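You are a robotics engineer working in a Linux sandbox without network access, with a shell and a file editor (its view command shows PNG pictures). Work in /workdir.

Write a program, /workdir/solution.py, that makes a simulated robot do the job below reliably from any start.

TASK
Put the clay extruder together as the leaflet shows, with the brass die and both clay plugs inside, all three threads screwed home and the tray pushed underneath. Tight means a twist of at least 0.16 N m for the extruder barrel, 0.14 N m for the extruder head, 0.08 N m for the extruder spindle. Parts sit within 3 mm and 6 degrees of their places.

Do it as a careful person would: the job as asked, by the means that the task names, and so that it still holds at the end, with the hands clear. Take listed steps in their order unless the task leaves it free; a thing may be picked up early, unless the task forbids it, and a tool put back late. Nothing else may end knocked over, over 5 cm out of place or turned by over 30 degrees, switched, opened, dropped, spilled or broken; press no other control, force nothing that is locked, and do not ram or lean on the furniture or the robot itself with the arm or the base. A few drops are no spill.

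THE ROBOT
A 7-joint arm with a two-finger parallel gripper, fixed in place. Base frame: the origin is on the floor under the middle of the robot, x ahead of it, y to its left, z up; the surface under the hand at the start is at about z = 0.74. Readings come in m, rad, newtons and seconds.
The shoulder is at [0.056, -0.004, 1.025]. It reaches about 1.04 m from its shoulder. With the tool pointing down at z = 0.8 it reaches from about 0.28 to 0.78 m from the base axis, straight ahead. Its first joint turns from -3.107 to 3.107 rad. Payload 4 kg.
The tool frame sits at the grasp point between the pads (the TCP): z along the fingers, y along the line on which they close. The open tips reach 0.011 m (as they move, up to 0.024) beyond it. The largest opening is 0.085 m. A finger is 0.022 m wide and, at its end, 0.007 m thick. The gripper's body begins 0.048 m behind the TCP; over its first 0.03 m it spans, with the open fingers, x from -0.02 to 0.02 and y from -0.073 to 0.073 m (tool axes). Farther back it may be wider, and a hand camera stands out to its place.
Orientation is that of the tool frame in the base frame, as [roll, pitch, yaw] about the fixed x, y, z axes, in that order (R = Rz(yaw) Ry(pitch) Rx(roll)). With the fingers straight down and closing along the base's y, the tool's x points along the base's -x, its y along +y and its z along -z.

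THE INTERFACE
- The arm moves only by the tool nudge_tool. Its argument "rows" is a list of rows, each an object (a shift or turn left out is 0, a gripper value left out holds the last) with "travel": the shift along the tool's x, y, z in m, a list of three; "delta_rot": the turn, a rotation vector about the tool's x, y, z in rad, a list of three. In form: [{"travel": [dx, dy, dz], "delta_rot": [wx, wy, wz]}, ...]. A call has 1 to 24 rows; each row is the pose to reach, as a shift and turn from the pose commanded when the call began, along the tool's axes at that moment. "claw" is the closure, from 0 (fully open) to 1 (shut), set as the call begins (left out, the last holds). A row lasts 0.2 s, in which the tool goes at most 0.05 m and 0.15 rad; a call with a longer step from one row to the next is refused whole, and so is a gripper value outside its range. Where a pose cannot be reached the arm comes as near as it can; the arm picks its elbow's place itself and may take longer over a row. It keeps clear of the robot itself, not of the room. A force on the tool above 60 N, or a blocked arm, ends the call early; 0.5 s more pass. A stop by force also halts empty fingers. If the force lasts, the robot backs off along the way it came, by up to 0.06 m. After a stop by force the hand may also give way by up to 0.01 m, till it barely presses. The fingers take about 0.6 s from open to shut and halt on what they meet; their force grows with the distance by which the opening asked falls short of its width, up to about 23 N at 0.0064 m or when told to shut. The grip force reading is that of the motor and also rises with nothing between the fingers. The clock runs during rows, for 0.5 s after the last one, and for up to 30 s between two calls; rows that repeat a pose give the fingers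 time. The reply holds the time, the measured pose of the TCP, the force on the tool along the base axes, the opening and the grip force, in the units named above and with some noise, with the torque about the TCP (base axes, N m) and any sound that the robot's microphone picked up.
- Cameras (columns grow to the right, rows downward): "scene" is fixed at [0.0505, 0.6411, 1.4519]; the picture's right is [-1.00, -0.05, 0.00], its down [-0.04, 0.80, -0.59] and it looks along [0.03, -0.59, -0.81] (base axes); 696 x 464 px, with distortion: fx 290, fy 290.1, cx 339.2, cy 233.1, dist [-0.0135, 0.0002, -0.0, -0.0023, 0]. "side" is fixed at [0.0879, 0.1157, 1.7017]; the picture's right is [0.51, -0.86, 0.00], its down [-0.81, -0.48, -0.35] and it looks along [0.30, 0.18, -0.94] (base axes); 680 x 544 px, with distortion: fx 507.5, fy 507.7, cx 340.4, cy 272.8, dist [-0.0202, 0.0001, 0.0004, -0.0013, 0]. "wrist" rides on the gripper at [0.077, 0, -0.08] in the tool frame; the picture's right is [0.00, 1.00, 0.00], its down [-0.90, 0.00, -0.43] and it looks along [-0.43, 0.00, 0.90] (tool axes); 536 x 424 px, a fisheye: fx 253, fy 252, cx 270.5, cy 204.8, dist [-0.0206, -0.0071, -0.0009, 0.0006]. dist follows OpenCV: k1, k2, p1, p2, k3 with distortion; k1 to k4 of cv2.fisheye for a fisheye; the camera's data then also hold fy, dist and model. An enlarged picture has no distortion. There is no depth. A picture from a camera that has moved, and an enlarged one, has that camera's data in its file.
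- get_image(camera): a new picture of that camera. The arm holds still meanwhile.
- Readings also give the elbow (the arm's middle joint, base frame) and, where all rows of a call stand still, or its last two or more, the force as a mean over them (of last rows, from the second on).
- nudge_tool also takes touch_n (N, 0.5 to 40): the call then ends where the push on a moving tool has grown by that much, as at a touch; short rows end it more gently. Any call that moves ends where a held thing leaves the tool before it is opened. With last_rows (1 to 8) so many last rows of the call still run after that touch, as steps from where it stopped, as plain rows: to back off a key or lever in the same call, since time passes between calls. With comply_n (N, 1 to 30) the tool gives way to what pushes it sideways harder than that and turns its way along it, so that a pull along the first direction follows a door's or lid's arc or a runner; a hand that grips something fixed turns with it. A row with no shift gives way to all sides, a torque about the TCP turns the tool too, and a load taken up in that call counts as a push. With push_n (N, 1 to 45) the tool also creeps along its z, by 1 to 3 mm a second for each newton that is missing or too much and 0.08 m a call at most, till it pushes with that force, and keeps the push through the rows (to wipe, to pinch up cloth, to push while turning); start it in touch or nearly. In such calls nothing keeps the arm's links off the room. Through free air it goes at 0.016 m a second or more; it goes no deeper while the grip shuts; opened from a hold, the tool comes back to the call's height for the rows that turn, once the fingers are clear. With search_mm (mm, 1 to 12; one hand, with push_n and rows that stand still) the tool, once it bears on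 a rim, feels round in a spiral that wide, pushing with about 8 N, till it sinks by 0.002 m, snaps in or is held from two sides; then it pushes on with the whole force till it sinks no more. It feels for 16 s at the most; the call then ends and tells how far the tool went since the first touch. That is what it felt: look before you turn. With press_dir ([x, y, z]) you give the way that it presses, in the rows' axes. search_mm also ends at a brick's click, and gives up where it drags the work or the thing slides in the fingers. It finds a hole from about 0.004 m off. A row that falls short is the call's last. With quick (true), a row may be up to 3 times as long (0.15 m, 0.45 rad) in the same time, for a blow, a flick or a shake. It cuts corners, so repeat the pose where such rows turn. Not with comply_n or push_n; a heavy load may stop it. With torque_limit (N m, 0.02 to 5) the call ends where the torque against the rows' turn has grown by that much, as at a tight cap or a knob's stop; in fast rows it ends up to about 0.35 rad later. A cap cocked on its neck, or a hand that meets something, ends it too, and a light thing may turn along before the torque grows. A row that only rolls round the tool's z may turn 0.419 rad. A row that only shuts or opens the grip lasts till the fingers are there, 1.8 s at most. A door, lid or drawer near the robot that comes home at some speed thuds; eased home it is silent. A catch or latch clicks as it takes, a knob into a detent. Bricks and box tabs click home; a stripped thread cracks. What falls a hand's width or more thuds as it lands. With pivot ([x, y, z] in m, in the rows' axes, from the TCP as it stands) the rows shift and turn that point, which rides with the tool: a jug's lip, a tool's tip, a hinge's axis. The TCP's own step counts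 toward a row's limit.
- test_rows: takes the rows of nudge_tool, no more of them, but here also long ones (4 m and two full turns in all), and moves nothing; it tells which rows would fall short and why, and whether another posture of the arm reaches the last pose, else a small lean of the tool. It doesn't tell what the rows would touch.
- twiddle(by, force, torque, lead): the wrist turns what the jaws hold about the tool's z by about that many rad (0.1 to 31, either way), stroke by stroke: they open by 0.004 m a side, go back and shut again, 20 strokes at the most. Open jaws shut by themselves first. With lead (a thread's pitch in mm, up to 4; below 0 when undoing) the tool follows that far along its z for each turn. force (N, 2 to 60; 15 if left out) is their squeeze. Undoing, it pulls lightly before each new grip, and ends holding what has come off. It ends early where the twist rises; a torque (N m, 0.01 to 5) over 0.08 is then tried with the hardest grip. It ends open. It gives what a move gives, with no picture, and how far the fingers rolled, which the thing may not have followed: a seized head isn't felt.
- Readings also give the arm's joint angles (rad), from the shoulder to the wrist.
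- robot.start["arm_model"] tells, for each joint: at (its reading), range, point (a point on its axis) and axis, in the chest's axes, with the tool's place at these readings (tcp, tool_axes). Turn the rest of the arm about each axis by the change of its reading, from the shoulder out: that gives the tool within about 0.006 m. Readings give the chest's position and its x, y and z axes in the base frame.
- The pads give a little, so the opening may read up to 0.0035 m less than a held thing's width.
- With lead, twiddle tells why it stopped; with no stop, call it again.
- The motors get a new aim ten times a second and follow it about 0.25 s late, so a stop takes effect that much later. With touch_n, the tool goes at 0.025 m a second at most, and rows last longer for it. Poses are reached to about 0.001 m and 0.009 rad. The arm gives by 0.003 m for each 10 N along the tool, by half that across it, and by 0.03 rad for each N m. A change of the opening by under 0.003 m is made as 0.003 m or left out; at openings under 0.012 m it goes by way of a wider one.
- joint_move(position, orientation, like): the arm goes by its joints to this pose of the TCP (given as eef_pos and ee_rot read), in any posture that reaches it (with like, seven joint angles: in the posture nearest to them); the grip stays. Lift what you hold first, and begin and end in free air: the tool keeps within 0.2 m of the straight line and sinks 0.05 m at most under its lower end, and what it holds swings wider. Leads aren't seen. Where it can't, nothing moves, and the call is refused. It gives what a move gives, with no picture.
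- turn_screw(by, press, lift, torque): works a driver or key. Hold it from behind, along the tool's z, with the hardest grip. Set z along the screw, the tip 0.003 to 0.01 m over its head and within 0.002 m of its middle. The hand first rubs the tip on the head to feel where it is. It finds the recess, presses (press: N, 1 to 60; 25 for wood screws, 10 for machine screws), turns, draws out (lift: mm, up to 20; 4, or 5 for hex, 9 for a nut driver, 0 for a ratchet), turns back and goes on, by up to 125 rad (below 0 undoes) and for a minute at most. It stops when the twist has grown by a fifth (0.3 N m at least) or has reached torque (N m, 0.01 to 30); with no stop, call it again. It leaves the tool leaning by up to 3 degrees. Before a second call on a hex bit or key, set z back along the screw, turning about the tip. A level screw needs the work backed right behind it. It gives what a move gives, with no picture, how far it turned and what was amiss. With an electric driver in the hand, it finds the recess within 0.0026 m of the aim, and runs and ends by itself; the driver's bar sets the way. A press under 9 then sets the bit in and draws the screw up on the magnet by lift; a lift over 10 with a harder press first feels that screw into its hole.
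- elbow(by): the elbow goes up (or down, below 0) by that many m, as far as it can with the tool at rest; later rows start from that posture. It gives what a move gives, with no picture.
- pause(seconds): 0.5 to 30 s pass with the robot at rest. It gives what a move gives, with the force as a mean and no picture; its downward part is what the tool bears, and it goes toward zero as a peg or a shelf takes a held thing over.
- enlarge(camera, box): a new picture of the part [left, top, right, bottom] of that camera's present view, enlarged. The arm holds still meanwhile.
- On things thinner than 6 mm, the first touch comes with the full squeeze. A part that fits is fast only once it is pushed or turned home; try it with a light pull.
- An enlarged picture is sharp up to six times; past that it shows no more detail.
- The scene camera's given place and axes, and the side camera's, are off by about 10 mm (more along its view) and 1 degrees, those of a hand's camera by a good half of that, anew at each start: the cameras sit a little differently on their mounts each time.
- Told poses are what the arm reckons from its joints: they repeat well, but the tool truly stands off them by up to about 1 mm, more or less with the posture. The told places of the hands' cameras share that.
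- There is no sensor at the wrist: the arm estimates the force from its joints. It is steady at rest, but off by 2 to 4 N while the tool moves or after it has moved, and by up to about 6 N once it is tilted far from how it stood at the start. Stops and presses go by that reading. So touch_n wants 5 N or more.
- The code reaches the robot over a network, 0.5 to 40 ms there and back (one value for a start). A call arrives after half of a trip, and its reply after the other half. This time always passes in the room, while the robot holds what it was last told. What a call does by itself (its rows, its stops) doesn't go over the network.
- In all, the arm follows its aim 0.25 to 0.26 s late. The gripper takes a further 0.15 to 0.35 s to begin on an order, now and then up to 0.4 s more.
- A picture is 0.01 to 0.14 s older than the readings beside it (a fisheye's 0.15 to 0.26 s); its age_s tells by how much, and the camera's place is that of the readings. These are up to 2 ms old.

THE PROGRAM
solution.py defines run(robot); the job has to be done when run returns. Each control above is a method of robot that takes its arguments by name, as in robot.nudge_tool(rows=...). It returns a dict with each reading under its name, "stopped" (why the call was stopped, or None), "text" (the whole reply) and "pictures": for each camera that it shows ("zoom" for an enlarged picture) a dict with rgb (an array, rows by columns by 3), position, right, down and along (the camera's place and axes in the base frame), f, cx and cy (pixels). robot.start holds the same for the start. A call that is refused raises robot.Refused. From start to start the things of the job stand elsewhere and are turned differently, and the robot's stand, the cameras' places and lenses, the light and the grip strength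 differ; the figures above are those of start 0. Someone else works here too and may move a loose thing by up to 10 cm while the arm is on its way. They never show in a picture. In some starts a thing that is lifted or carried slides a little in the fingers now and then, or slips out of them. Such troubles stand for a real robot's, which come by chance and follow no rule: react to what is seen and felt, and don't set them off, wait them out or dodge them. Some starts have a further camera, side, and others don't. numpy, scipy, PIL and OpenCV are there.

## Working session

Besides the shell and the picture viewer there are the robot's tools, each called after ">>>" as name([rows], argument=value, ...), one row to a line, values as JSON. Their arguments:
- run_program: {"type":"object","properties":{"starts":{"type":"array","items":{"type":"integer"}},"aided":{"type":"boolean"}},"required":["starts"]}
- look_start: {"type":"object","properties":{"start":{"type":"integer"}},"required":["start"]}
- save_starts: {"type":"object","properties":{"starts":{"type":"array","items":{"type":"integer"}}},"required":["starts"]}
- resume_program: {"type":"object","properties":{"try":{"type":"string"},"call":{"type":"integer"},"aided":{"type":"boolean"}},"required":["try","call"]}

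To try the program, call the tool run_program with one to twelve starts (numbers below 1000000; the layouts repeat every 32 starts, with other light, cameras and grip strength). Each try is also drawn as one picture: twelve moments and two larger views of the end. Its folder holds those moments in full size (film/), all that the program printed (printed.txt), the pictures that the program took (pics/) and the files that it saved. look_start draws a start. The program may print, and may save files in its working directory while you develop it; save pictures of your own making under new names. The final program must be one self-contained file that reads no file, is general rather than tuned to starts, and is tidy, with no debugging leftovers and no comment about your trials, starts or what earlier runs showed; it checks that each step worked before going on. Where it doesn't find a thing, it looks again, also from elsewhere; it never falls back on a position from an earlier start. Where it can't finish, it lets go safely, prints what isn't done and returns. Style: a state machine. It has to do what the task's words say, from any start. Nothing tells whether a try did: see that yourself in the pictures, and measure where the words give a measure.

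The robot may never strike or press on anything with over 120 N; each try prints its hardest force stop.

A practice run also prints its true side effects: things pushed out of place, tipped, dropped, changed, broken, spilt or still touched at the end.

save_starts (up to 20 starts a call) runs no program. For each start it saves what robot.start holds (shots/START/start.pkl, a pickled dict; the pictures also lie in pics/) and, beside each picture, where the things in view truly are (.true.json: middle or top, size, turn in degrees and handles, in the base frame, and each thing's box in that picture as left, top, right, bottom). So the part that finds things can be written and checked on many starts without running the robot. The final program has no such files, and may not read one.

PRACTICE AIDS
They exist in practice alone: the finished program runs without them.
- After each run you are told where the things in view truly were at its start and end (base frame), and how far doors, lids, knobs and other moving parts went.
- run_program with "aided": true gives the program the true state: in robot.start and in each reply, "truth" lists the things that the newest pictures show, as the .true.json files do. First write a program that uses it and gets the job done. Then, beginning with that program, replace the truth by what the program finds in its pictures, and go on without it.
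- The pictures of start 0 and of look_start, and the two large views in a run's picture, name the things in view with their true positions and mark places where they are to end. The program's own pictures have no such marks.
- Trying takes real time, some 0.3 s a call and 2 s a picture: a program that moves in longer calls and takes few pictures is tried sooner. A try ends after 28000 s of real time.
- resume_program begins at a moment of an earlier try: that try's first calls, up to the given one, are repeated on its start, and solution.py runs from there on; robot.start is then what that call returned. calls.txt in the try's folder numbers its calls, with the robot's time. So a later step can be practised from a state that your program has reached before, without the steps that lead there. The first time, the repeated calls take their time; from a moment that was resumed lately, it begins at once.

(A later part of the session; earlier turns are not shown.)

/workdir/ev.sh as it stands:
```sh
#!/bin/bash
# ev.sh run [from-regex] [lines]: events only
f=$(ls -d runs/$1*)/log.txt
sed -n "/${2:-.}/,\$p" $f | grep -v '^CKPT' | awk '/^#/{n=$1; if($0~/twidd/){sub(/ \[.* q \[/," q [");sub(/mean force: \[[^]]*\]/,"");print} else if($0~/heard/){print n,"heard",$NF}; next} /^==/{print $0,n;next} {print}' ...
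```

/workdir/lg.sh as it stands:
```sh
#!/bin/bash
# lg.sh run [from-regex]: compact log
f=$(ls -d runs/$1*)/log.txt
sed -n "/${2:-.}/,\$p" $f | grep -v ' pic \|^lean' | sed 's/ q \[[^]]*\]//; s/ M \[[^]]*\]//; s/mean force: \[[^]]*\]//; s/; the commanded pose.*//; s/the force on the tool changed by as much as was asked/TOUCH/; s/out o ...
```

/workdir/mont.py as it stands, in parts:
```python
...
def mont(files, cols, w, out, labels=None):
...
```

```bash
cd /workdir && cat sh.py ck.py; ./ev.sh 014_start227 'REARRANGE\|FETCH barrel' 8; sed -n '/^#60 /,/^#78 /p' runs/014_start227/log.txt | cut -c1-150; ls runs/014_start227 | head -30
```

```text
import sys
from measure import *
start,cam,views=load(sys.argv[1]); ns=[int(a) for a in sys.argv[3:]]
vs=[next(v for v in views if v.n>=n) for n in ns]
mont([v.rgb[:,:,::-1].copy() for v in vs],min(4,len(vs)),int(sys.argv[2]),'v/a.png',['%d %s'%(v.n,v.tag) for v in vs])
import pickle,glob,types,lib,numpy as np
from lib import *
np.set_printoptions(precision=4, suppress=True, linewidth=200)
def getck(run,name):
    f=sorted(glob.glob(f'runs/{run}/ck_*{name}*.pkl'),key=lambda s:int(s.split('ck_')[1].split('_')[0]))[0]; print(f)
    class U(pickle.Unpickler):
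        def persistent_load(s,p): return types.SimpleNamespace() if p[0]=='robot' else KINDS[p[1]] if p[0]=='kind' else getattr(lib,p[1])
    return U(open(f,'rb')).load()
== FETCH barrel 
take barrel lean 90 0.47 [-0.311 -0.333 0.088] tilt 95.7 95.5
hold barrel 0.56 34 0.46 18 [-0.2 0.6 -0.1 0. 0.3 0.1] [1.3 0.5 0.5 0. 2.8 0.1]
== INSERT barrel #69
hold barrel 0.63 40 0.62 36 [0.1 0. 0.5 0. 0.1 0.1] [0.1 0. 0.4 0. 0.1 0.1]
sight stand 0.0 -1000 [0. 0. 0.]
sight stand 0.0 -1000 [0. 0. 0.]
SETBACK the stand is not where it was
#60 99.3/147 nudge 3  [493.7 419.7 887.5] F [3.9, 0.4, -1.9] M [-0.28, 0.42, 0.13] w85.1 g0 q [ 0.64  0.85 -0.27  1.09  0.22  1.23 -0.14] 
#61 pic 24 CHECK die {'camera': 'wrist', 'box': [181, 169, 361, 349]}
sight stand 0.64 111 [-0.1 -0.2 -0.3]
check die 0.9 70 foot 60.03 seat 59.8 tilt 0.1 [-0.8  0.8]
== FETCH barrel
CKPT FETCH_barrel 61
#62 101.2/150 nudge 2 {'claw': 0.297} [493.4 419.7 888.1] F [3.7, -0.1, -2.2] M [-0.21, 0.4, 0.12] w60.0 g0 q [ 0.64  0.85 -0.27  1.1   0.22  1.23 -0.
#63 102.8/152 nudge 5  [550.2 310.1 850.9] F [2.9, 1.7, -2.7] M [-0.42, 0.47, 0.08] w60.0 g0 q [ 0.45  0.9  -0.26  1.12  0.23  1.25  0.04] 
#64 pic 25 FETCH barrel {'camera': 'wrist', 'box': [176, 115, 357, 297]}
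take barrel lean 90 0.47 [-0.3114 -0.3337  0.0886] tilt 95.7 95.5
#65 103.9/154 nudge 2  [547.5 308.1 820.9] F [2.4, 0.9, -1.3] M [-0.27, 0.41, 0.1] w60.0 g0 q [ 0.45  0.93 -0.25  1.16  0.23  1.17  0.03] 
#66 106.2/156 nudge 9 {'touch_n': 7.0} [543.9 305.2 780.4] F [2.9, 1.2, -2.7] M [-0.28, 0.47, 0.18] w60.0 g0 q [ 0.46  0.98 -0.24  1.21  0.24  1.08  0
#67 108.3/159 nudge 2 {'claw': 1.0} [544.  305.3 780.7] F [3.1, 1.1, -2.8] M [-0.25, 0.47, 0.16] w43.2 g24 q [ 0.46  0.98 -0.24  1.21  0.24  1.08  0.0
#68 109.8/162 nudge 5  [544.  305.9 820.7] F [2.6, 0.9, -3.6] M [-0.16, 0.39, -0.04] w43.2 g24 q [ 0.45  0.92 -0.25  1.18  0.23  1.16  0.03] 
#69 pic 26 FETCH barrel {'camera': 'wrist', 'box': [144, 140, 386, 382]}
hold barrel 0.56 34 0.46 18 [-0.2  0.6 -0.1  0.   0.3  0.1] [1.3 0.5 0.5 0.  2.8 0.1]
== INSERT barrel
CKPT INSERT_barrel 69
#70 115.5/175 nudge 24  [440.8 360.1 912.2] F [2.1, -1.2, -2.8] M [-0.02, -0.11, -0.23] w43.2 g24 q [ 1.72  1.2   0.62  1.58  0.92  1.23 -2.39] 
#71 116.7/177 nudge 3  [434.1 379.1 891.9] F [3.5, -3.7, 0.4] M [0.13, 0.1, 0.04] w43.2 g24 q [ 1.77  1.28  0.64  1.58  0.94  1.19 -2.54] 
#72 118.2/181 elbow 0 {'by': 0.3} [434.4 378.9 892.3] F [2.3, -3.1, -0.6] M [0.07, 0.12, 0.04] w43.2 g24 q [ 1.54  1.19  0.24  1.57  1.22  1.48 -2.7 ]
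#73 pic 27 INSERT barrel {'camera': 'wrist', 'box': [145, 140, 387, 383]}
hold barrel 0.63 40 0.62 36 [0.1 0.  0.5 0.  0.1 0.1] [0.1 0.  0.4 0.  0.1 0.1]
#74 pic 28 INSERT barrel {'camera': 'wrist', 'box': [155, 199, 380, 424]}
sight stand 0.0 -1000 [0. 0. 0.]
#75 119.8/185 nudge 4  [390.7 337.5 892.5] F [2.2, -1.2, -1.3] M [-0.01, 0.12, -0.15] w43.2 g24 q [ 1.61  1.15  0.21  1.74  1.17  1.48 -2.83] 
#76 pic 29 INSERT barrel {'camera': 'wrist', 'box': [103, 218, 308, 424]}
sight stand 0.0 -1000 [0. 0. 0.]
SETBACK the stand is not where it was
== RECOVER barrel
CKPT RECOVER_barrel 76
#77 122.0/190 pause 0 {'seconds': 1.5} [390.8 337.7 892.4] F [2.5, -1.2, -1.4] M [-0.02, 0.11, -0.17] w43.2 g24 q [ 1.61  1.15  0.21  1.74  1.17  1.48
#78 127.2/201 nudge 23  [478.5 403.3 951.5] F [3.1, 0.7, -4.6] M [-0.23, 0.39, -0.05] w43.2 g24 q [ 0.49  0.79 -0.6   1.1   0.42  1.36 -0.27] 
calls.txt
ck_107_RECOVER_barrel.pkl
ck_169_FETCH_barrel.pkl
ck_177_INSERT_barrel.pkl
ck_185_SCREW_barrel.pkl
ck_196_RECOVER_barrel.pkl
ck_216_REGRIP_barrel.pkl
ck_221_SCREW_barrel.pkl
ck_232_RECOVER_barrel.pkl
ck_253_REGRIP_barrel.pkl
ck_258_SCREW_barrel.pkl
ck_265_FETCH_plug.pkl
ck_273_INSERT_plug.pkl
ck_284_FETCH_plug.pkl
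ck_292_INSERT_plug.pkl
ck_303_FETCH_piston.pkl
ck_311_INSERT_piston.pkl
ck_322_FETCH_head.pkl
ck_330_INSERT_head.pkl
ck_335_SCREW_head.pkl
ck_346_RECOVER_head.pkl
ck_367_REGRIP_head.pkl
ck_372_SCREW_head.pkl
ck_383_RECOVER_head.pkl
ck_404_REGRIP_head.pkl
ck_409_SCREW_head.pkl
ck_416_FETCH_spindle.pkl
ck_424_INSERT_spindle.pkl
ck_42_FETCH_die.pkl
ck_432_SCREW_spindle.pkl
```

```bash
cd /workdir && ./ev.sh 014_start227 'FETCH spindle' 120
```

```text
== FETCH spindle 
take spindle lean 0 0.58 [ 2.846 -1.789 -0.470] tilt 0.3 0.5
hold spindle 0.54 10 0.55 12 [-0.3 0.1 0.4 0.7 0.5 0. ] [-0.1 0.1 -0. 0.8 0.5 0. ]
== INSERT spindle #424
hold spindle 0.5 7 0.51 7 [ 0. -0.3 -0.1 -0.1 -0.1 -0. ] [ 0.2 -0.3 -0.5 -0.1 -0.1 -0. ]
sight head 0.46 17 [ 0.4 0.2 -0.1]
insert spindle foot 153.212 lowest 153 [ 1.5 -1.8 -2.3]
== SCREW spindle #432
#433 945.8/1457 twidd 0 {'by': 6.9, 'lead': 1.5, 'torque': 0.14} q [ 0.81 0.84 0.41 0.87 -0.3 1.48 -2.35] | fingers rolled: 6.894 | strokes: 3
#439 1009.5/1559 twidd 0 {'by': 6.9, 'lead': 1.5, 'torque': 0.14} q [ 0.85 0.87 0.42 0.85 -0.33 1.47 1.44] | fingers rolled: 4.538 | strokes: 3 | stopped: the grip shut on nothing
SETBACK the spindle did not come tight
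== RECOVER spindle #443
confirm stand 0.64 [-0.296 0.139 -1.397]
== CHECK spindle #448
sight head 0.46 26 [ 1.7 0.3 -0.3]
check spindle 0.59 27 foot 148.36 seat 144 tilt 0.4 [ 1.3 -0.7]
== REGRIP spindle #451
sight spindle 0.55 29 [-0.6 -0.3 0.3]
== SCREW spindle #456
#457 1056.4/1633 twidd 0 {'by': 6.9, 'lead': 1.5, 'torque': 0.14} q [ 0.87 0.87 0.6 0.88 -0.44 1.49 -2.33] | fingers rolled: 6.894 | strokes: 3
#463 1108.3/1716 twidd 0 {'by': 6.9, 'lead': 1.5, 'torque': 0.14} q [ 1.01 0.98 1.03 0.92 -0.79 1.58 -0.74] | fingers rolled: 4.363 | strokes: 4 | stopped: the twist at the wrist rose to the
== CHECK spindle #467
sight head 0.46 27 [-0.3 -0.1 -0.2]
check spindle 0.57 25 foot 144.01 seat 144 tilt 0.4 [ 0.7 -0.4]
== FETCH tray #470
take tray lean 0 0.73 [ 0.786 -3.589 -2.197] tilt 0.5 0.3
hold tray 0.81 92 0.82 96 [-0.8 -0.1 -1.4 0.6 -3. -0. ] [-0.8 -0.1 -1.5 0.7 -3.4 -0. ]
== SLIDE_TRAY tray #479
SETBACK no clear way for the arm
== RECOVER tray #479
confirm stand 0.2 [-7.699 -5.065 0.089]
#483 heard one
SETBACK the arm was stopped on its way: stopped in row 9: the held thing left the tool; the commanded pose is now the measured one
== RECOVER tray #483
confirm stand 0.23 [-5.455 -4.359 0.01 ]
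teal [(1382, ([0.524, 0.388, 0.752 ]))]
calibrate [[0.48, 0.49, 0.44, 0.46], [0.54, 0.62, 0.51, 0.54]]
calibrate [[0.6, 0.67, 0.55, 0.54], [0.54, 0.52, 0.46, 0.41]]
calibrate [[0.71, 0.67, 0.54, 0.48], [0.54, 0.52, 0.46, 0.42]]
== CHECK_TRAY tray #498
tray 0.61 [0.816 0.141 0.198] 0.19 at 1.875 -21.074 yaw -0.029
== SURVEY tray #500
confirm stand 0.65 [-0.405 -0.016 -0.556]
survey boards [(([0.630, 0.153, 0.739]), 131), (([0.244, 0.560, 0.739]), 137)] clutter [1960, 1467]
identify blue [0.102 0.537] [('other die', (0.81), 63)] T 0 [0.107 0.534 0.758]
identify red [0.229 0.420] [('head', (0.19), -44), ('other die', (0.73), 50)] T 0 [0.232 0.419 0.758]
identify yellow [0.671 0.415] [('tray', (0.76), 156), ('die', (0.15), -26)] T 1 [0.669 0.413 0.749]
== FETCH tray #517
take tray lean 14 0.64 [0.563 0.853 0.685] tilt 0.9 1.0
hold tray 0.84 99 0.84 100 [-1.1 0.1 1.1 0.1 -0.1 0. ] [-1.2 0.1 1.1 0.2 -0.3 0. ]
== SLIDE_TRAY tray #525
SETBACK no clear way for the arm
== RECOVER tray #525
confirm stand 0.66 [-0.052 -0.808 -2.048]
== CHECK_TRAY tray #534
tray 0.59 [1.969 1.869 0.648] 0.2 at -3.065 -21.295 yaw 0.045
== SURVEY tray #536
confirm stand 0.66 [-0.109 1.048 -0.526]
survey boards [(([0.244, 0.559, 0.739]), 137), (([0.631, 0.153, 0.739]), 131)] clutter [1785, 3003]
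identify blue [0.104 0.536] [('other die', (0.77), 64)] T 0 [0.107 0.535 0.758]
identify red [0.231 0.418] [('head', (0.16), -48), ('other die', (0.78), 59)] T 0 [0.232 0.419 0.758]
identify yellow [0.607 0.060] [('tray', (0.73), 117), ('die', (0.11), -18)] T 0 [0.605 0.060 0.761]
== FETCH tray #553
take tray lean 0 0.62 [-0.024 -0.656 0.224] tilt 0.4 1.9
hold tray 0.79 85 0.83 96 [-1.4 0.4 0.5 -0.4 -3.9 0. ] [-1.3 0.2 -0.3 0. -4.9 0. ]
== SLIDE_TRAY tray #562
hold tray 0.83 97 0.84 97 [-0.1 -0.4 0.3 0.3 1.1 0. ] [-0.1 -0.4 0.4 0.2 1.5 0. ]
sight stand 0.69 84 [-0.1 -1.2 0. ]
== CHECK_TRAY tray #573
tray 0.52 [1.052 0.168 0.156] 0.76 at -1.283 -50.748 yaw 0.131
== PUSH_TRAY tray #575
pushed -2.757 [ 1.5 -5.1 -0.3]
== CHECK_TRAY tray #582
tray 0.53 [ 0.323 -0.429 -0.181] 0.64 at 0.723 -26.008 yaw -2.091
== PUSH_TRAY tray #584
pushed -2.594 [ 2.2 -2.7 -1.3]
== CHECK_TRAY tray #590
tray 0.52 [-0.336 -0.414 -0.135] 0.64 at 0.733 -30.434 yaw -2.006
== PUSH_TRAY tray #592
pushed -2.251 [ 3.3 -0.9 -1.3]
== CHECK_TRAY tray #598
tray 0.53 [0.482 0.392 0.147] 0.64 at 0.823 -30.404 yaw -1.665
== PUSH_TRAY tray #600
pushed -2.515 [ 0.6 -4.4 -1.2]
== CHECK_TRAY tray #606
tray 0.53 [-0.317 0.366 -0.072] 0.64 at 1.267 -30.084 yaw -1.238
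== PUSH_TRAY tray #608
pushed -2.423 [ 0.7 -2. -2.6]
== CHECK_TRAY tray #614
tray 0.54 [0.108 0.085 0.085] 0.64 at 1.515 -30.069 yaw -1.055
== PUSH_TRAY tray #616
pushed -2.335 [ 0.9 -3.4 -1.5]
== CHECK_TRAY tray #622
tray 0.54 [ 0.011 -0.158 0.008 ] 0.63 at 1.486 -30.012 yaw -1.030
== PUSH_TRAY tray #624
pushed -2.255 [ 0.9 -2.6 -1.1]
== CHECK_TRAY tray #630
tray 0.53 [-0.147 -0.369 0.059] 0.62 at 1.577 -30.013 yaw -1.034
== PUSH_TRAY tray #632
pushed -1.930 [ 0.9 -2.5 -1.4]
== CHECK_TRAY tray #638
tray 0.52 [ 0.372 0.508 -0.058] 0.64 at 1.643 -30.001 yaw -0.991
== PUSH_TRAY tray #640
pushed -2.245 [-0.2 -5.1 -0.2]
== CHECK_TRAY tray #646
tray 0.53 [-0.044 -0.287 0.23 ] 0.61 at 1.582 -30.080 yaw -0.911
== PUSH_TRAY tray #648
pushed -1.996 [-1.6 -1.6 -0.4]
== CHECK_TRAY tray #654
tray 0.53 [0.123 0.315 0.141] 0.61 at 1.669 -29.976 yaw -0.774
== PUSH_TRAY tray #656
pushed -2.327 [ 1.6 -4.2 -1.9]
== CHECK_TRAY tray #662
tray 0.52 [-0.264 0.034 0.175] 0.64 at 1.734 -29.881 yaw -0.643
== PUSH_TRAY tray #664
pushed -2.124 [ 0.1 -2.8 -0.4]
== CHECK_TRAY tray #670
tray 0.53 [-0.073 -0.179 0.099] 0.62 at 1.832 -29.764 yaw -0.547
== PUSH_TRAY tray #672
pushed -2.022 [ 0.4 -2.3 -0.3]
```

```bash
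cd /workdir && cat tr.py; python3 tr.py 014_start227 tray stand | tail -22; ./ev.sh 014_start227 '^#672' 12; ls runs/014_start227/fit_* | tail -22 | tr '\n' ' '
```

```text
import sys,pickle
D=pickle.load(open(f'runs/{sys.argv[1]}/shots.pkl','rb')); last={}
for i,s in enumerate(D['shots']):
    for n in sys.argv[2:]:
        l=[(t['centre'],t['tilt'],t['yaw'] if n in('stand','tray') else '') for t in s['truth'] or [] if n in t['name']]
        if l and l!=last.get(n): print(i,s['n'],s['tag'],n,*l); last[n]=l
114 389 RECOVER head tray ([0.7, 0.135, 0.762], 0, -49.0)
114 389 RECOVER head stand ([0.556, 0.376, 0.772], 0, -55.0)
127 448 RECOVER spindle tray ([0.7, 0.134, 0.762], 0, -49.0)
127 448 RECOVER spindle stand ([0.556, 0.377, 0.772], 0, -56.0)
130 470 CHECK spindle stand ([0.557, 0.377, 0.772], 0, -55.0)
132 479 FETCH tray tray ([0.699, 0.134, 0.802], 0, -49.0)
133 482 RECOVER tray tray ([0.56, 0.45, 0.932], 1, 37.0)
133 482 RECOVER tray stand ([0.525, 0.406, 0.772], 0, -57.0)
134 486 RECOVER tray tray ([0.669, 0.414, 0.75], 0, 57.0)
134 486 RECOVER tray stand ([0.529, 0.406, 0.772], 0, -55.0)
150 525 FETCH tray tray ([0.67, 0.414, 0.79], 0, 57.0)
151 534 RECOVER tray tray ([0.606, 0.06, 0.762], 0, 97.0)
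162 562 FETCH tray tray ([0.606, 0.062, 0.802], 0, 97.0)
163 566 SLIDE_TRAY tray tray ([0.443, 0.35, 0.788], 3, -56.0)
164 567 SLIDE_TRAY tray tray ([0.443, 0.349, 0.788], 3, -56.0)
165 575 CHECK_TRAY tray tray ([0.487, 0.378, 0.761], 0, -55.0)
166 584 CHECK_TRAY tray tray ([0.51, 0.392, 0.761], 0, -58.0)
167 592 CHECK_TRAY tray tray ([0.51, 0.392, 0.761], 0, -57.0)
168 600 CHECK_TRAY tray tray ([0.511, 0.392, 0.761], 0, -57.0)
170 616 CHECK_TRAY tray tray ([0.511, 0.392, 0.761], 0, -56.0)
177 672 CHECK_TRAY tray tray ([0.512, 0.392, 0.761], 0, -56.0)
178 680 CHECK_TRAY tray tray ([0.512, 0.391, 0.761], 0, -56.0)
tray 0.53 [-0.073 -0.179 0.099] 0.62 at 1.832 -29.764 yaw -0.547
== PUSH_TRAY tray #672
pushed -2.022 [ 0.4 -2.3 -0.3]
== CHECK_TRAY tray #678
tray 0.44 [-0.787 -1.307 0.278] 0.64 at 2.094 -24.075 yaw -0.157
== FINISH #680
runs/014_start227/fit_0600_1.jpg runs/014_start227/fit_0600_2.jpg runs/014_start227/fit_0608_1.jpg runs/014_start227/fit_0608_2.jpg runs/014_start227/fit_0616_1.jpg runs/014_start227/fit_0616_2.jpg runs/014_start227/fit_0624_1.jpg runs/014_start227/fit_0624_2.jpg runs/014_start227/fit_0632_1.jpg runs/014_start227/fit_0632_2.jpg runs/014_start227/fit_0640_1.jpg runs/014_start227/fit_0640_2.jpg runs/014_start227/fit_0648_1.jpg runs/014_start227/fit_0648_2.jpg runs/014_start227/fit_0656_1.jpg runs/014_start227/fit_0656_2.jpg runs/014_start227/fit_0664_1.jpg runs/014_start227/fit_0664_2.jpg runs/014_start227/fit_0672_1.jpg runs/014_start227/fit_0672_2.jpg runs/014_start227/fit_0680_1.jpg runs/014_start227/fit_0680_2.jpg # Notes (dev only)
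```

```bash
cd /workdir && cat mont.py | head -20; python3 - <<'E'
import cv2
from mont import mont
fs=['fit_0600_2','fit_0680_2','fit_0680_1','fit_0584_2']
mont([cv2.imread(f'runs/014_start227/{f}.jpg') for f in fs],2,600,'v/a.png',fs)
E
```

```text
import sys, cv2, numpy as np
def mont(files, cols, w, out, labels=None):
    ims=[]
    for i,f in enumerate(files):
        im = cv2.imread(f) if isinstance(f,str) else f
        h=int(im.shape[0]*w/im.shape[1])
        im=cv2.resize(im,(w,h),interpolation=cv2.INTER_AREA if w<im.shape[1] else cv2.INTER_CUBIC)
        lab = labels[i] if labels else (f[-28:] if isinstance(f,str) else str(i))
        cv2.putText(im,lab,(3,14),0,0.45,(0,0,0),3); cv2.putText(im,lab,(3,14),0,0.45,(0,255,255),1)
        ims.append(im)
    H=max(i.shape[0] for i in ims)
    rows=(len(ims)+cols-1)//cols
    M=np.zeros((rows*H,cols*w,3),np.uint8)
    for i,im in enumerate(ims):
        M[i//cols*H:i//cols*H+im.shape[0], i%cols*w:(i%cols+1)*w]=im
    cv2.imwrite(out,M)
if __name__=='__main__':
    mont(sys.argv[4:], int(sys.argv[2]), int(sys.argv[3]), sys.argv[1])
```

View /workdir/v/a.png

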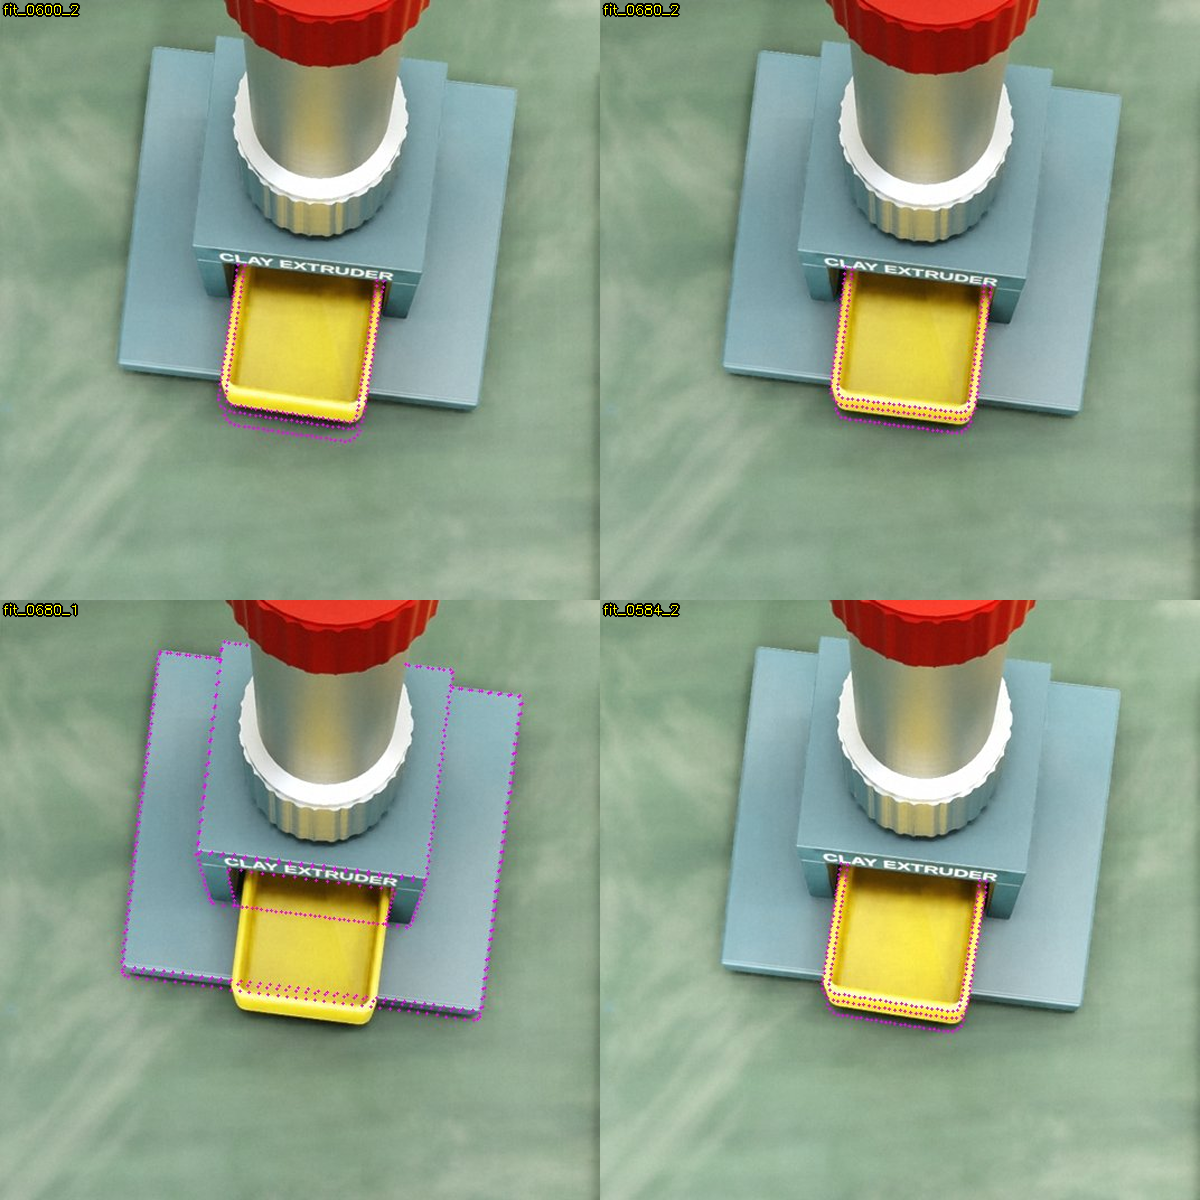

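```bash
cd /workdir && ./ev.sh 014_start224 'FETCH die' 12; echo ...; ./ev.sh 014_start224 'FETCH barrel' 60 | grep -v identify; python3 tr.py 014_start224 die stand | grep -v 'red\|blue' | cut -c1-150 | head -20
```

```text
== FETCH die 
take die lean 0 0.87 [ 0.797 -0.229 -0.173] tilt 0.3 0.3
SETBACK the fingers did not close on the die as they should
== RECOVER die #50
== SURVEY die #54
confirm stand 0.68 [-0.254 -0.997 -0.869]
survey boards [(([0.200, 0.594, 0.739]), 137), (([0.577, 0.186, 0.739]), 132)] clutter [1925, 3105]
identify blue [0.062 0.573] [('other die', (0.79), 59)] T 0 [0.065 0.571 0.758]
identify red [0.188 0.454] [('head', (0.16), -47), ('other die', (0.76), 56)] T 0 [0.189 0.454 0.758]
identify red [0.533 0.092] [('head', (0.59), 56), ('other die', (0.21), -10)] T 1 [0.532 0.094 0.763]
identify yellow [0.659 0.173] [('tray', (0.64), 100), ('die', (0.12), -33)] T 1 [0.647 0.167 0.761 ]
identify yellow [0.244 0.542] [('tray', (0.11), -118), ('die', (0.87), 67)] T 0 [0.239 0.538 0.758]
...
== FETCH barrel 
take barrel lean 60 0.56 [ 1.277 0.167 -1.424] tilt 95.6 95.2
hold barrel 0.63 45 0.63 47 [-0.5 0.3 -1.1 -0.1 0. -0.2] [-0.5 0.4 -1.1 -0.1 0. -0.2]
== INSERT barrel #117
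hold barrel 0.74 63 0.74 63 [-0.1 0.1 0.2 0. 0.1 0. ] [-0.1 0.1 0.2 -0. 0.1 -0. ]
sight stand 0.25 -6 [-0. 2.6 0. ]
sight stand 0.42 5 [-1.1 -0.5 -0.1]
hold barrel 0.74 64 0.48 33 [ 0.2 -0.3 0. -0. -0.1 -0.1] [ 2.2 -0.5 4.3 0.2 7.3 0.3]
insert barrel foot 58.039 lowest 55.5 [-0.9 2.4 2.1]
== CHECK barrel #134
sight stand 0.65 88 [-0.4 -0.2 -0.7]
check barrel 0.68 63 foot 57.79 seat 54 tilt 0.3 [ 0.3 -0. ]
== REGRIP barrel #137
sight barrel 0.64 67 [1.2 0.4 0. ]
== SCREW barrel #145
#146 253.8/374 twidd 0 {'by': 6.9, 'lead': 1.5, 'torque': 0.26} q [ 1.21 0.77 0.7 1.41 -0.52 1.14 -2.17] | fingers rolled: 6.894 | strokes: 3
#152 304.6/450 twidd 0 {'by': 6.9, 'lead': 1.5, 'torque': 0.26} q [ 1.09 0.73 0.49 1.4 -0.36 1.1 -1.13] | fingers rolled: 6.894 | strokes: 4
#154 338.8/508 twidd 0 {'by': 6.9, 'lead': 1.5, 'torque': 0.26} q [ 0.92 0.7 0.17 1.4 -0.13 1.05 -0.51] | fingers rolled: 4.712 | strokes: 4 | stopped: the twist at the wrist rose to the tor
== CHECK barrel #157
sight stand 0.68 96 [ 0.6 -0.1 -0.1]
check barrel 0.66 63 foot 53.87 seat 54 tilt 0.2 [ 0.3 -0.1]
== FETCH plug #160
take plug lean 0 0.79 [-0.106 -0.248 -0.231] tilt 0.3 0.1
hold plug 0.72 24 0.72 24 [-0.2 0.3 -0.3 0.1 -0.1 -0. ] [-0.1 0.3 -0.5 0.1 -0.1 -0. ]
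== INSERT plug #168
hold plug 0.61 18 0.62 17 [-0. -0.1 -0.5 0.1 -0. 0. ] [ 0.1 -0.1 -0.7 0. -0.1 -0. ]
sight barrel 0.62 54 [ 0.3 -0.1 -0.2]
insert plug foot 131.592 lowest 132 [ 0.3 0.5 -0.7]
== CHECK plug #176
sight barrel 0.67 104 [ 0.4 -0.2 -0.6]
check plug 0.78 46 foot 74.08 seat 74 tilt 0.8 [-0. 0.5]
== FETCH plug #179
take plug lean 0 0.76 [ 0.368 -0.397 -0.101] tilt 0.1 0.2
hold plug 0.67 19 0.68 20 [-0.3 0.2 -0.4 0.2 -0.2 -0. ] [-0.4 0.2 -0.3 0.3 -0.2 -0. ]
== INSERT plug #187
hold plug 0.64 16 0.65 17 [-0.1 -0.2 0.4 0. -0. -0. ] [-0.1 -0.2 0.4 -0. -0. -0. ]
sight barrel 0.66 59 [-0.4 0.2 -0.1]
insert plug foot 131.638 lowest 132 [ 0.4 0.1 -0.9]
== CHECK plug #195
sight barrel 0.65 90 [ 0.2 0.1 -0.6]
check plug 0.84 47 foot 98.08 seat 97 tilt 2.3 [0.2 1.2]
== FETCH piston #198
take piston lean 0 0.81 [ 0.316 -0.547 -0.099] tilt 0.1 0.2
hold piston 0.71 38 0.71 36 [ 0.4 0.7 0.4 0. 0. -0. ] [ 0.4 0.7 0.4 0. 0. -0. ]
== INSERT piston #206
hold piston 0.76 44 0.76 43 [-0.3 -0.2 0.3 -0.1 0.3 -0. ] [-0.3 -0.2 0.3 -0.1 0.3 -0. ]
sight barrel 0.69 59 [-0.2 0.1 -0.4]
insert piston foot 131.710 lowest 132 [ 0.3 -1. 0. ]
== CHECK piston #214
sight barrel 0.67 101 [0.2 0.2 0.2]
check piston 0.87 71 foot 121.63 seat 120 tilt 0.4 [0.4 0.5]
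== FETCH head #217
take head lean 0 0.52 [ 0.359 0.536 -0.111] tilt 1.1 1.0
hold head 0.48 18 0.46 18 [ 0.2 -0. -1.7 1.2 -0.7 -0. ] [-0.4 0.3 -1.6 1. -2.2 -0. ]
== INSERT head #226
hold head 0.38 6 0.41 11 [ 0.7 0.6 0.2 -1.2 1.2 0. ] [-0.3 0.2 1.4 -0.2 0. -0. ]
sight barrel 0.72 54 [-0.2 -0. 0.1]
insert head foot 136.163 lowest 133.5 [-0.3 -0.2 5.3]
== SCREW head #234
#235 475.1/730 twidd 0 {'by': 6.9, 'lead': 1.5, 'torque': 0.23} q [ 1.12 0.72 0.53 1.38 -0.37 1.15 -2.26] | fingers rolled: 6.894 | strokes: 3
0 1  die ([0.156, 0.526, 0.759], 0, '') ([0.188, 0.454, 0.759], 0, '') ([0.064, 0.571, 0.759], 0, '') ([0.202, 0.593, 0.746], 0, '')
0 1  stand ([0.429, 0.398, 0.772], 0, -47.0)
2 6 SURVEY die die ([0.156, 0.526, 0.759], 0, '') ([0.188, 0.454, 0.759], 0, '') ([0.202, 0.593, 0.746], 0, '') ([0.064, 0.571, 0.759], 0, '')
6 16 SURVEY die die ([0.156, 0.526, 0.759], 0, '')
7 18 SURVEY die die ([0.156, 0.526, 0.759], 0, '') ([0.188, 0.454, 0.759], 0, '')
9 23 SURVEY die die ([0.156, 0.526, 0.759], 0, '') ([0.188, 0.454, 0.759], 0, '') ([0.064, 0.571, 0.759], 0, '') ([0.202, 0.593, 0.746], 0, '')
10 26 SURVEY die die ([0.156, 0.526, 0.759], 0, '') ([0.064, 0.571, 0.759], 0, '') ([0.202, 0.593, 0.746], 0, '') ([0.188, 0.454, 0.759], 0, '')
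11 28 SURVEY die die ([0.156, 0.526, 0.759], 0, '') ([0.188, 0.454, 0.759], 0, '') ([0.202, 0.593, 0.746], 0, '') ([0.064, 0.571, 0.759], 0, '')
12 30 SURVEY die die ([0.156, 0.526, 0.759], 0, '')
13 32 SURVEY die die ([0.156, 0.526, 0.759], 0, '') ([0.202, 0.593, 0.746], 0, '') ([0.064, 0.571, 0.759], 0, '') ([0.188, 0.454, 0.759], 0, '')
14 34 SURVEY die die ([0.156, 0.526, 0.759], 0, '')
15 36 SURVEY die die ([0.156, 0.526, 0.759], 0, '') ([0.188, 0.454, 0.759], 0, '') ([0.202, 0.593, 0.746], 0, '') ([0.064, 0.571, 0.759], 0, '')
16 38 SURVEY die die ([0.156, 0.526, 0.759], 0, '') ([0.202, 0.593, 0.746], 0, '') ([0.064, 0.571, 0.759], 0, '') ([0.188, 0.454, 0.759], 0, '')
17 40 SURVEY die die ([0.156, 0.526, 0.759], 0, '')
18 42 SURVEY die die ([0.156, 0.526, 0.759], 0, '') ([0.188, 0.454, 0.759], 0, '') ([0.202, 0.593, 0.746], 0, '') ([0.064, 0.571, 0.759], 0, '')
19 44 SURVEY die die ([0.156, 0.526, 0.759], 0, '') ([0.188, 0.454, 0.759], 0, '') ([0.202, 0.593, 0.746], 0, '')
20 47 FETCH die die ([0.156, 0.526, 0.759], 0, '') ([0.188, 0.454, 0.759], 0, '') ([0.202, 0.593, 0.746], 0, '') ([0.064, 0.571, 0.759], 0, '')
21 57 SURVEY die die ([0.238, 0.538, 0.759], 0, '') ([0.188, 0.454, 0.759], 0, '') ([0.202, 0.593, 0.746], 0, '')
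22 59 SURVEY die die ([0.238, 0.538, 0.759], 0, '')
23 61 SURVEY die die ([0.238, 0.538, 0.759], 0, '') ([0.188, 0.454, 0.759], 0, '') ([0.202, 0.593, 0.746], 0, '')
```

```bash
cd /workdir && ./lg.sh 014_start224 'FETCH tray' 170 | head -48;  python3 tr.py 014_start224 tray stand | tail -22 | head -12
```

```text
== FETCH tray
CKPT FETCH_tray 306
#307 795.7/1255 nudge 2 {'claw': 0.782} [ 473.9 450.8 1019.4] F [-0.6, 1.0, -1.2] w18.6 g0 
#308 799.0/1258 nudge 13 [610.7 134.2 854. ] F [0.7, 0.9, -1.0] w18.6 g0 
take tray lean 0 0.63 [-0.0847 -1.4522 -1.4705] tilt 1.4 0.2
#310 800.0/1260 nudge 2 [608.9 131. 821.1] F [0.8, 1.0, -0.5] w18.6 g0 
#311 802.4/1262 nudge 9 {'touch_n': 7.0} [609.5 131.3 780.9] F [0.1, 1.9, -1.0] w18.6 g0 
#312 803.7/1264 nudge 2 {'claw': 1.0} [609.4 131.3 780.9] F [0.4, 1.8, -1.1] w2.7 g21 
#313 805.2/1266 nudge 5 [610.3 131.7 821.1] F [-0.3, 1.2, -1.2] w2.7 g22 
hold tray 0.74 77 0.75 78 [-0.1 0.2 -1.1 -0.7 -1.5 -0. ] [-0.3 0.2 -1.1 -1. -2. -0. ]
== SLIDE_TRAY tray
SETBACK no clear way for the arm
== RECOVER tray
CKPT RECOVER_tray 314
#315 808.8/1273 pause 0 {'seconds': 1.5} [610.6 131.8 820.9] F [-0.1, 1.1, -1.5] w2.7 g21 
#316 814.0/1282 nudge 23 [461.8 438. 960.2] F [3.1, 1.8, -0.5] w3.0 g21 
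confirm stand 0.54 [-0.4639 0.0737 -0.2842]
== SLIDE_TRAY tray
#318 816.0/1290 nudge 13 [421.6 423.6 930.6] F [2.8, 7.5, -2.8] w3.0 g22 stops so far: 1, the hardest at 83 N | stopped in row 7: the force on the tool passed its limit a
SETBACK the arm was stopped on its way: stopped in row 7: the force on the tool passed its limit at 83 N (the readings are from after the stop)
== RECOVER tray
CKPT RECOVER_tray 318
#319 818.0/1296 pause 0 {'seconds': 1.5} [421.6 423.6 930.8] F [2.9, 7.2, -2.2] w3.0 g21 | stops so far: 1, the hardest at 83 N
#320 819.8/1302 nudge 6 [460.2 432.6 956.3] F [-1.0, 0.8, -10.4] w2.7 g21 stops so far: 1, the hardest at 83 N
confirm stand 0.53 [ 2.3225 0.1385 -0.2215]
== SLIDE_TRAY tray
#322 821.6/1309 nudge 13 [430.3 424.6 947.1] F [3.2, 6.8, -1.0] w2.7 g21 stops so far: 2, the hardest at 83 N | stopped in row 6: the force on the tool passed its limit a
SETBACK the arm was stopped on its way: stopped in row 6: the force on the tool passed its limit at 80 N (the readings are from after the stop)
== RECOVER tray
CKPT RECOVER_tray 322
#323 823.7/1315 pause 0 {'seconds': 1.5} [430.5 424.7 947.1] F [3.1, 6.8, -1.1] w2.7 g21 | stops so far: 2, the hardest at 83 N
#324 825.5/1321 nudge 15 [500.7 383.6 942.8] F [-0.3, 0.7, -0.6] w2.7 g21 stops so far: 3, the hardest at 83 N | stopped in row 6: the force on the tool passed its limit 
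SETBACK the arm was stopped on its way: stopped in row 6: the force on the tool passed its limit at 68 N (the readings are from after the stop)
== RECOVER tray
CKPT RECOVER_tray 324
#325 827.5/1323 pause 0 {'seconds': 1.5} [499.9 384. 941.6] F [-0.5, 1.3, -0.7] w2.7 g21 | stops so far: 3, the hardest at 83 N
#326 828.9/1326 nudge 4 [462.5 435.4 957.3] F [0.7, -0.7, -5.4] w2.7 g21 stops so far: 3, the hardest at 83 N
confirm stand 0.53 [-0.2584 -0.0967 -0.2009]
== SLIDE_TRAY tray
#328 831.2/1335 nudge 13 [417.1 425.2 927.8] F [0.1, 9.1, -1.1] w3.0 g21 stops so far: 4, the hardest at 83 N | stopped in row 7: the force on the tool passed its limit a
SETBACK the arm was stopped on its way: stopped in row 7: the force on the tool passed its limit at 80 N (the readings are from after the stop)
== RECOVER tray
CKPT RECOVER_tray 328
#329 833.3/1340 pause 0 {'seconds': 1.5} [418.5 426.3 927.2] F [1.3, 8.6, -0.7] w3.0 g21 | stops so far: 4, the hardest at 83 N
#330 835.2/1347 nudge 7 [460.1 431.9 952.4] F [-3.5, 1.5, -11.2] w3.0 g21 stops so far: 4, the hardest at 83 N
confirm stand 0.51 [ 0.104 1.9826 -0.0293]
== SLIDE_TRAY tray
#332 837.0/1353 nudge 13 [434. 425. 942.7] F [2.6, 7.6, -3.5] w2.7 g21 stops so far: 5, the hardest at 83 N | stopped in row 6: the force on the tool passed its limit at 
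82 327 RECOVER tray stand ([0.431, 0.4, 0.772], 0, -51.0)
83 331 RECOVER tray tray ([0.503, 0.4, 0.932], 7, -133.0)
83 331 RECOVER tray stand ([0.429, 0.402, 0.772], 0, -51.0)
84 340 RECOVER tray tray ([0.653, 0.164, 0.762], 0, -165.0)
95 367 FETCH tray tray ([0.652, 0.159, 0.802], 2, -164.0)
96 370 RECOVER tray tray ([0.424, 0.478, 0.935], 6, -132.0)
96 370 RECOVER tray stand ([0.405, 0.417, 0.772], 0, -56.0)
97 372 RECOVER tray tray ([0.37, 0.419, 1.099], 18, -132.0)
98 375 RECOVER tray tray ([0.727, -0.029, 0.891], 20, -83.0)
99 377 RECOVER tray tray ([0.779, 0.02, 0.957], 25, -146.0)
100 379 RECOVER tray tray ([0.808, -0.028, 0.928], 34, 135.0)
101 382 RECOVER tray tray ([0.838, -0.116, 0.971], 10, 75.0)
```

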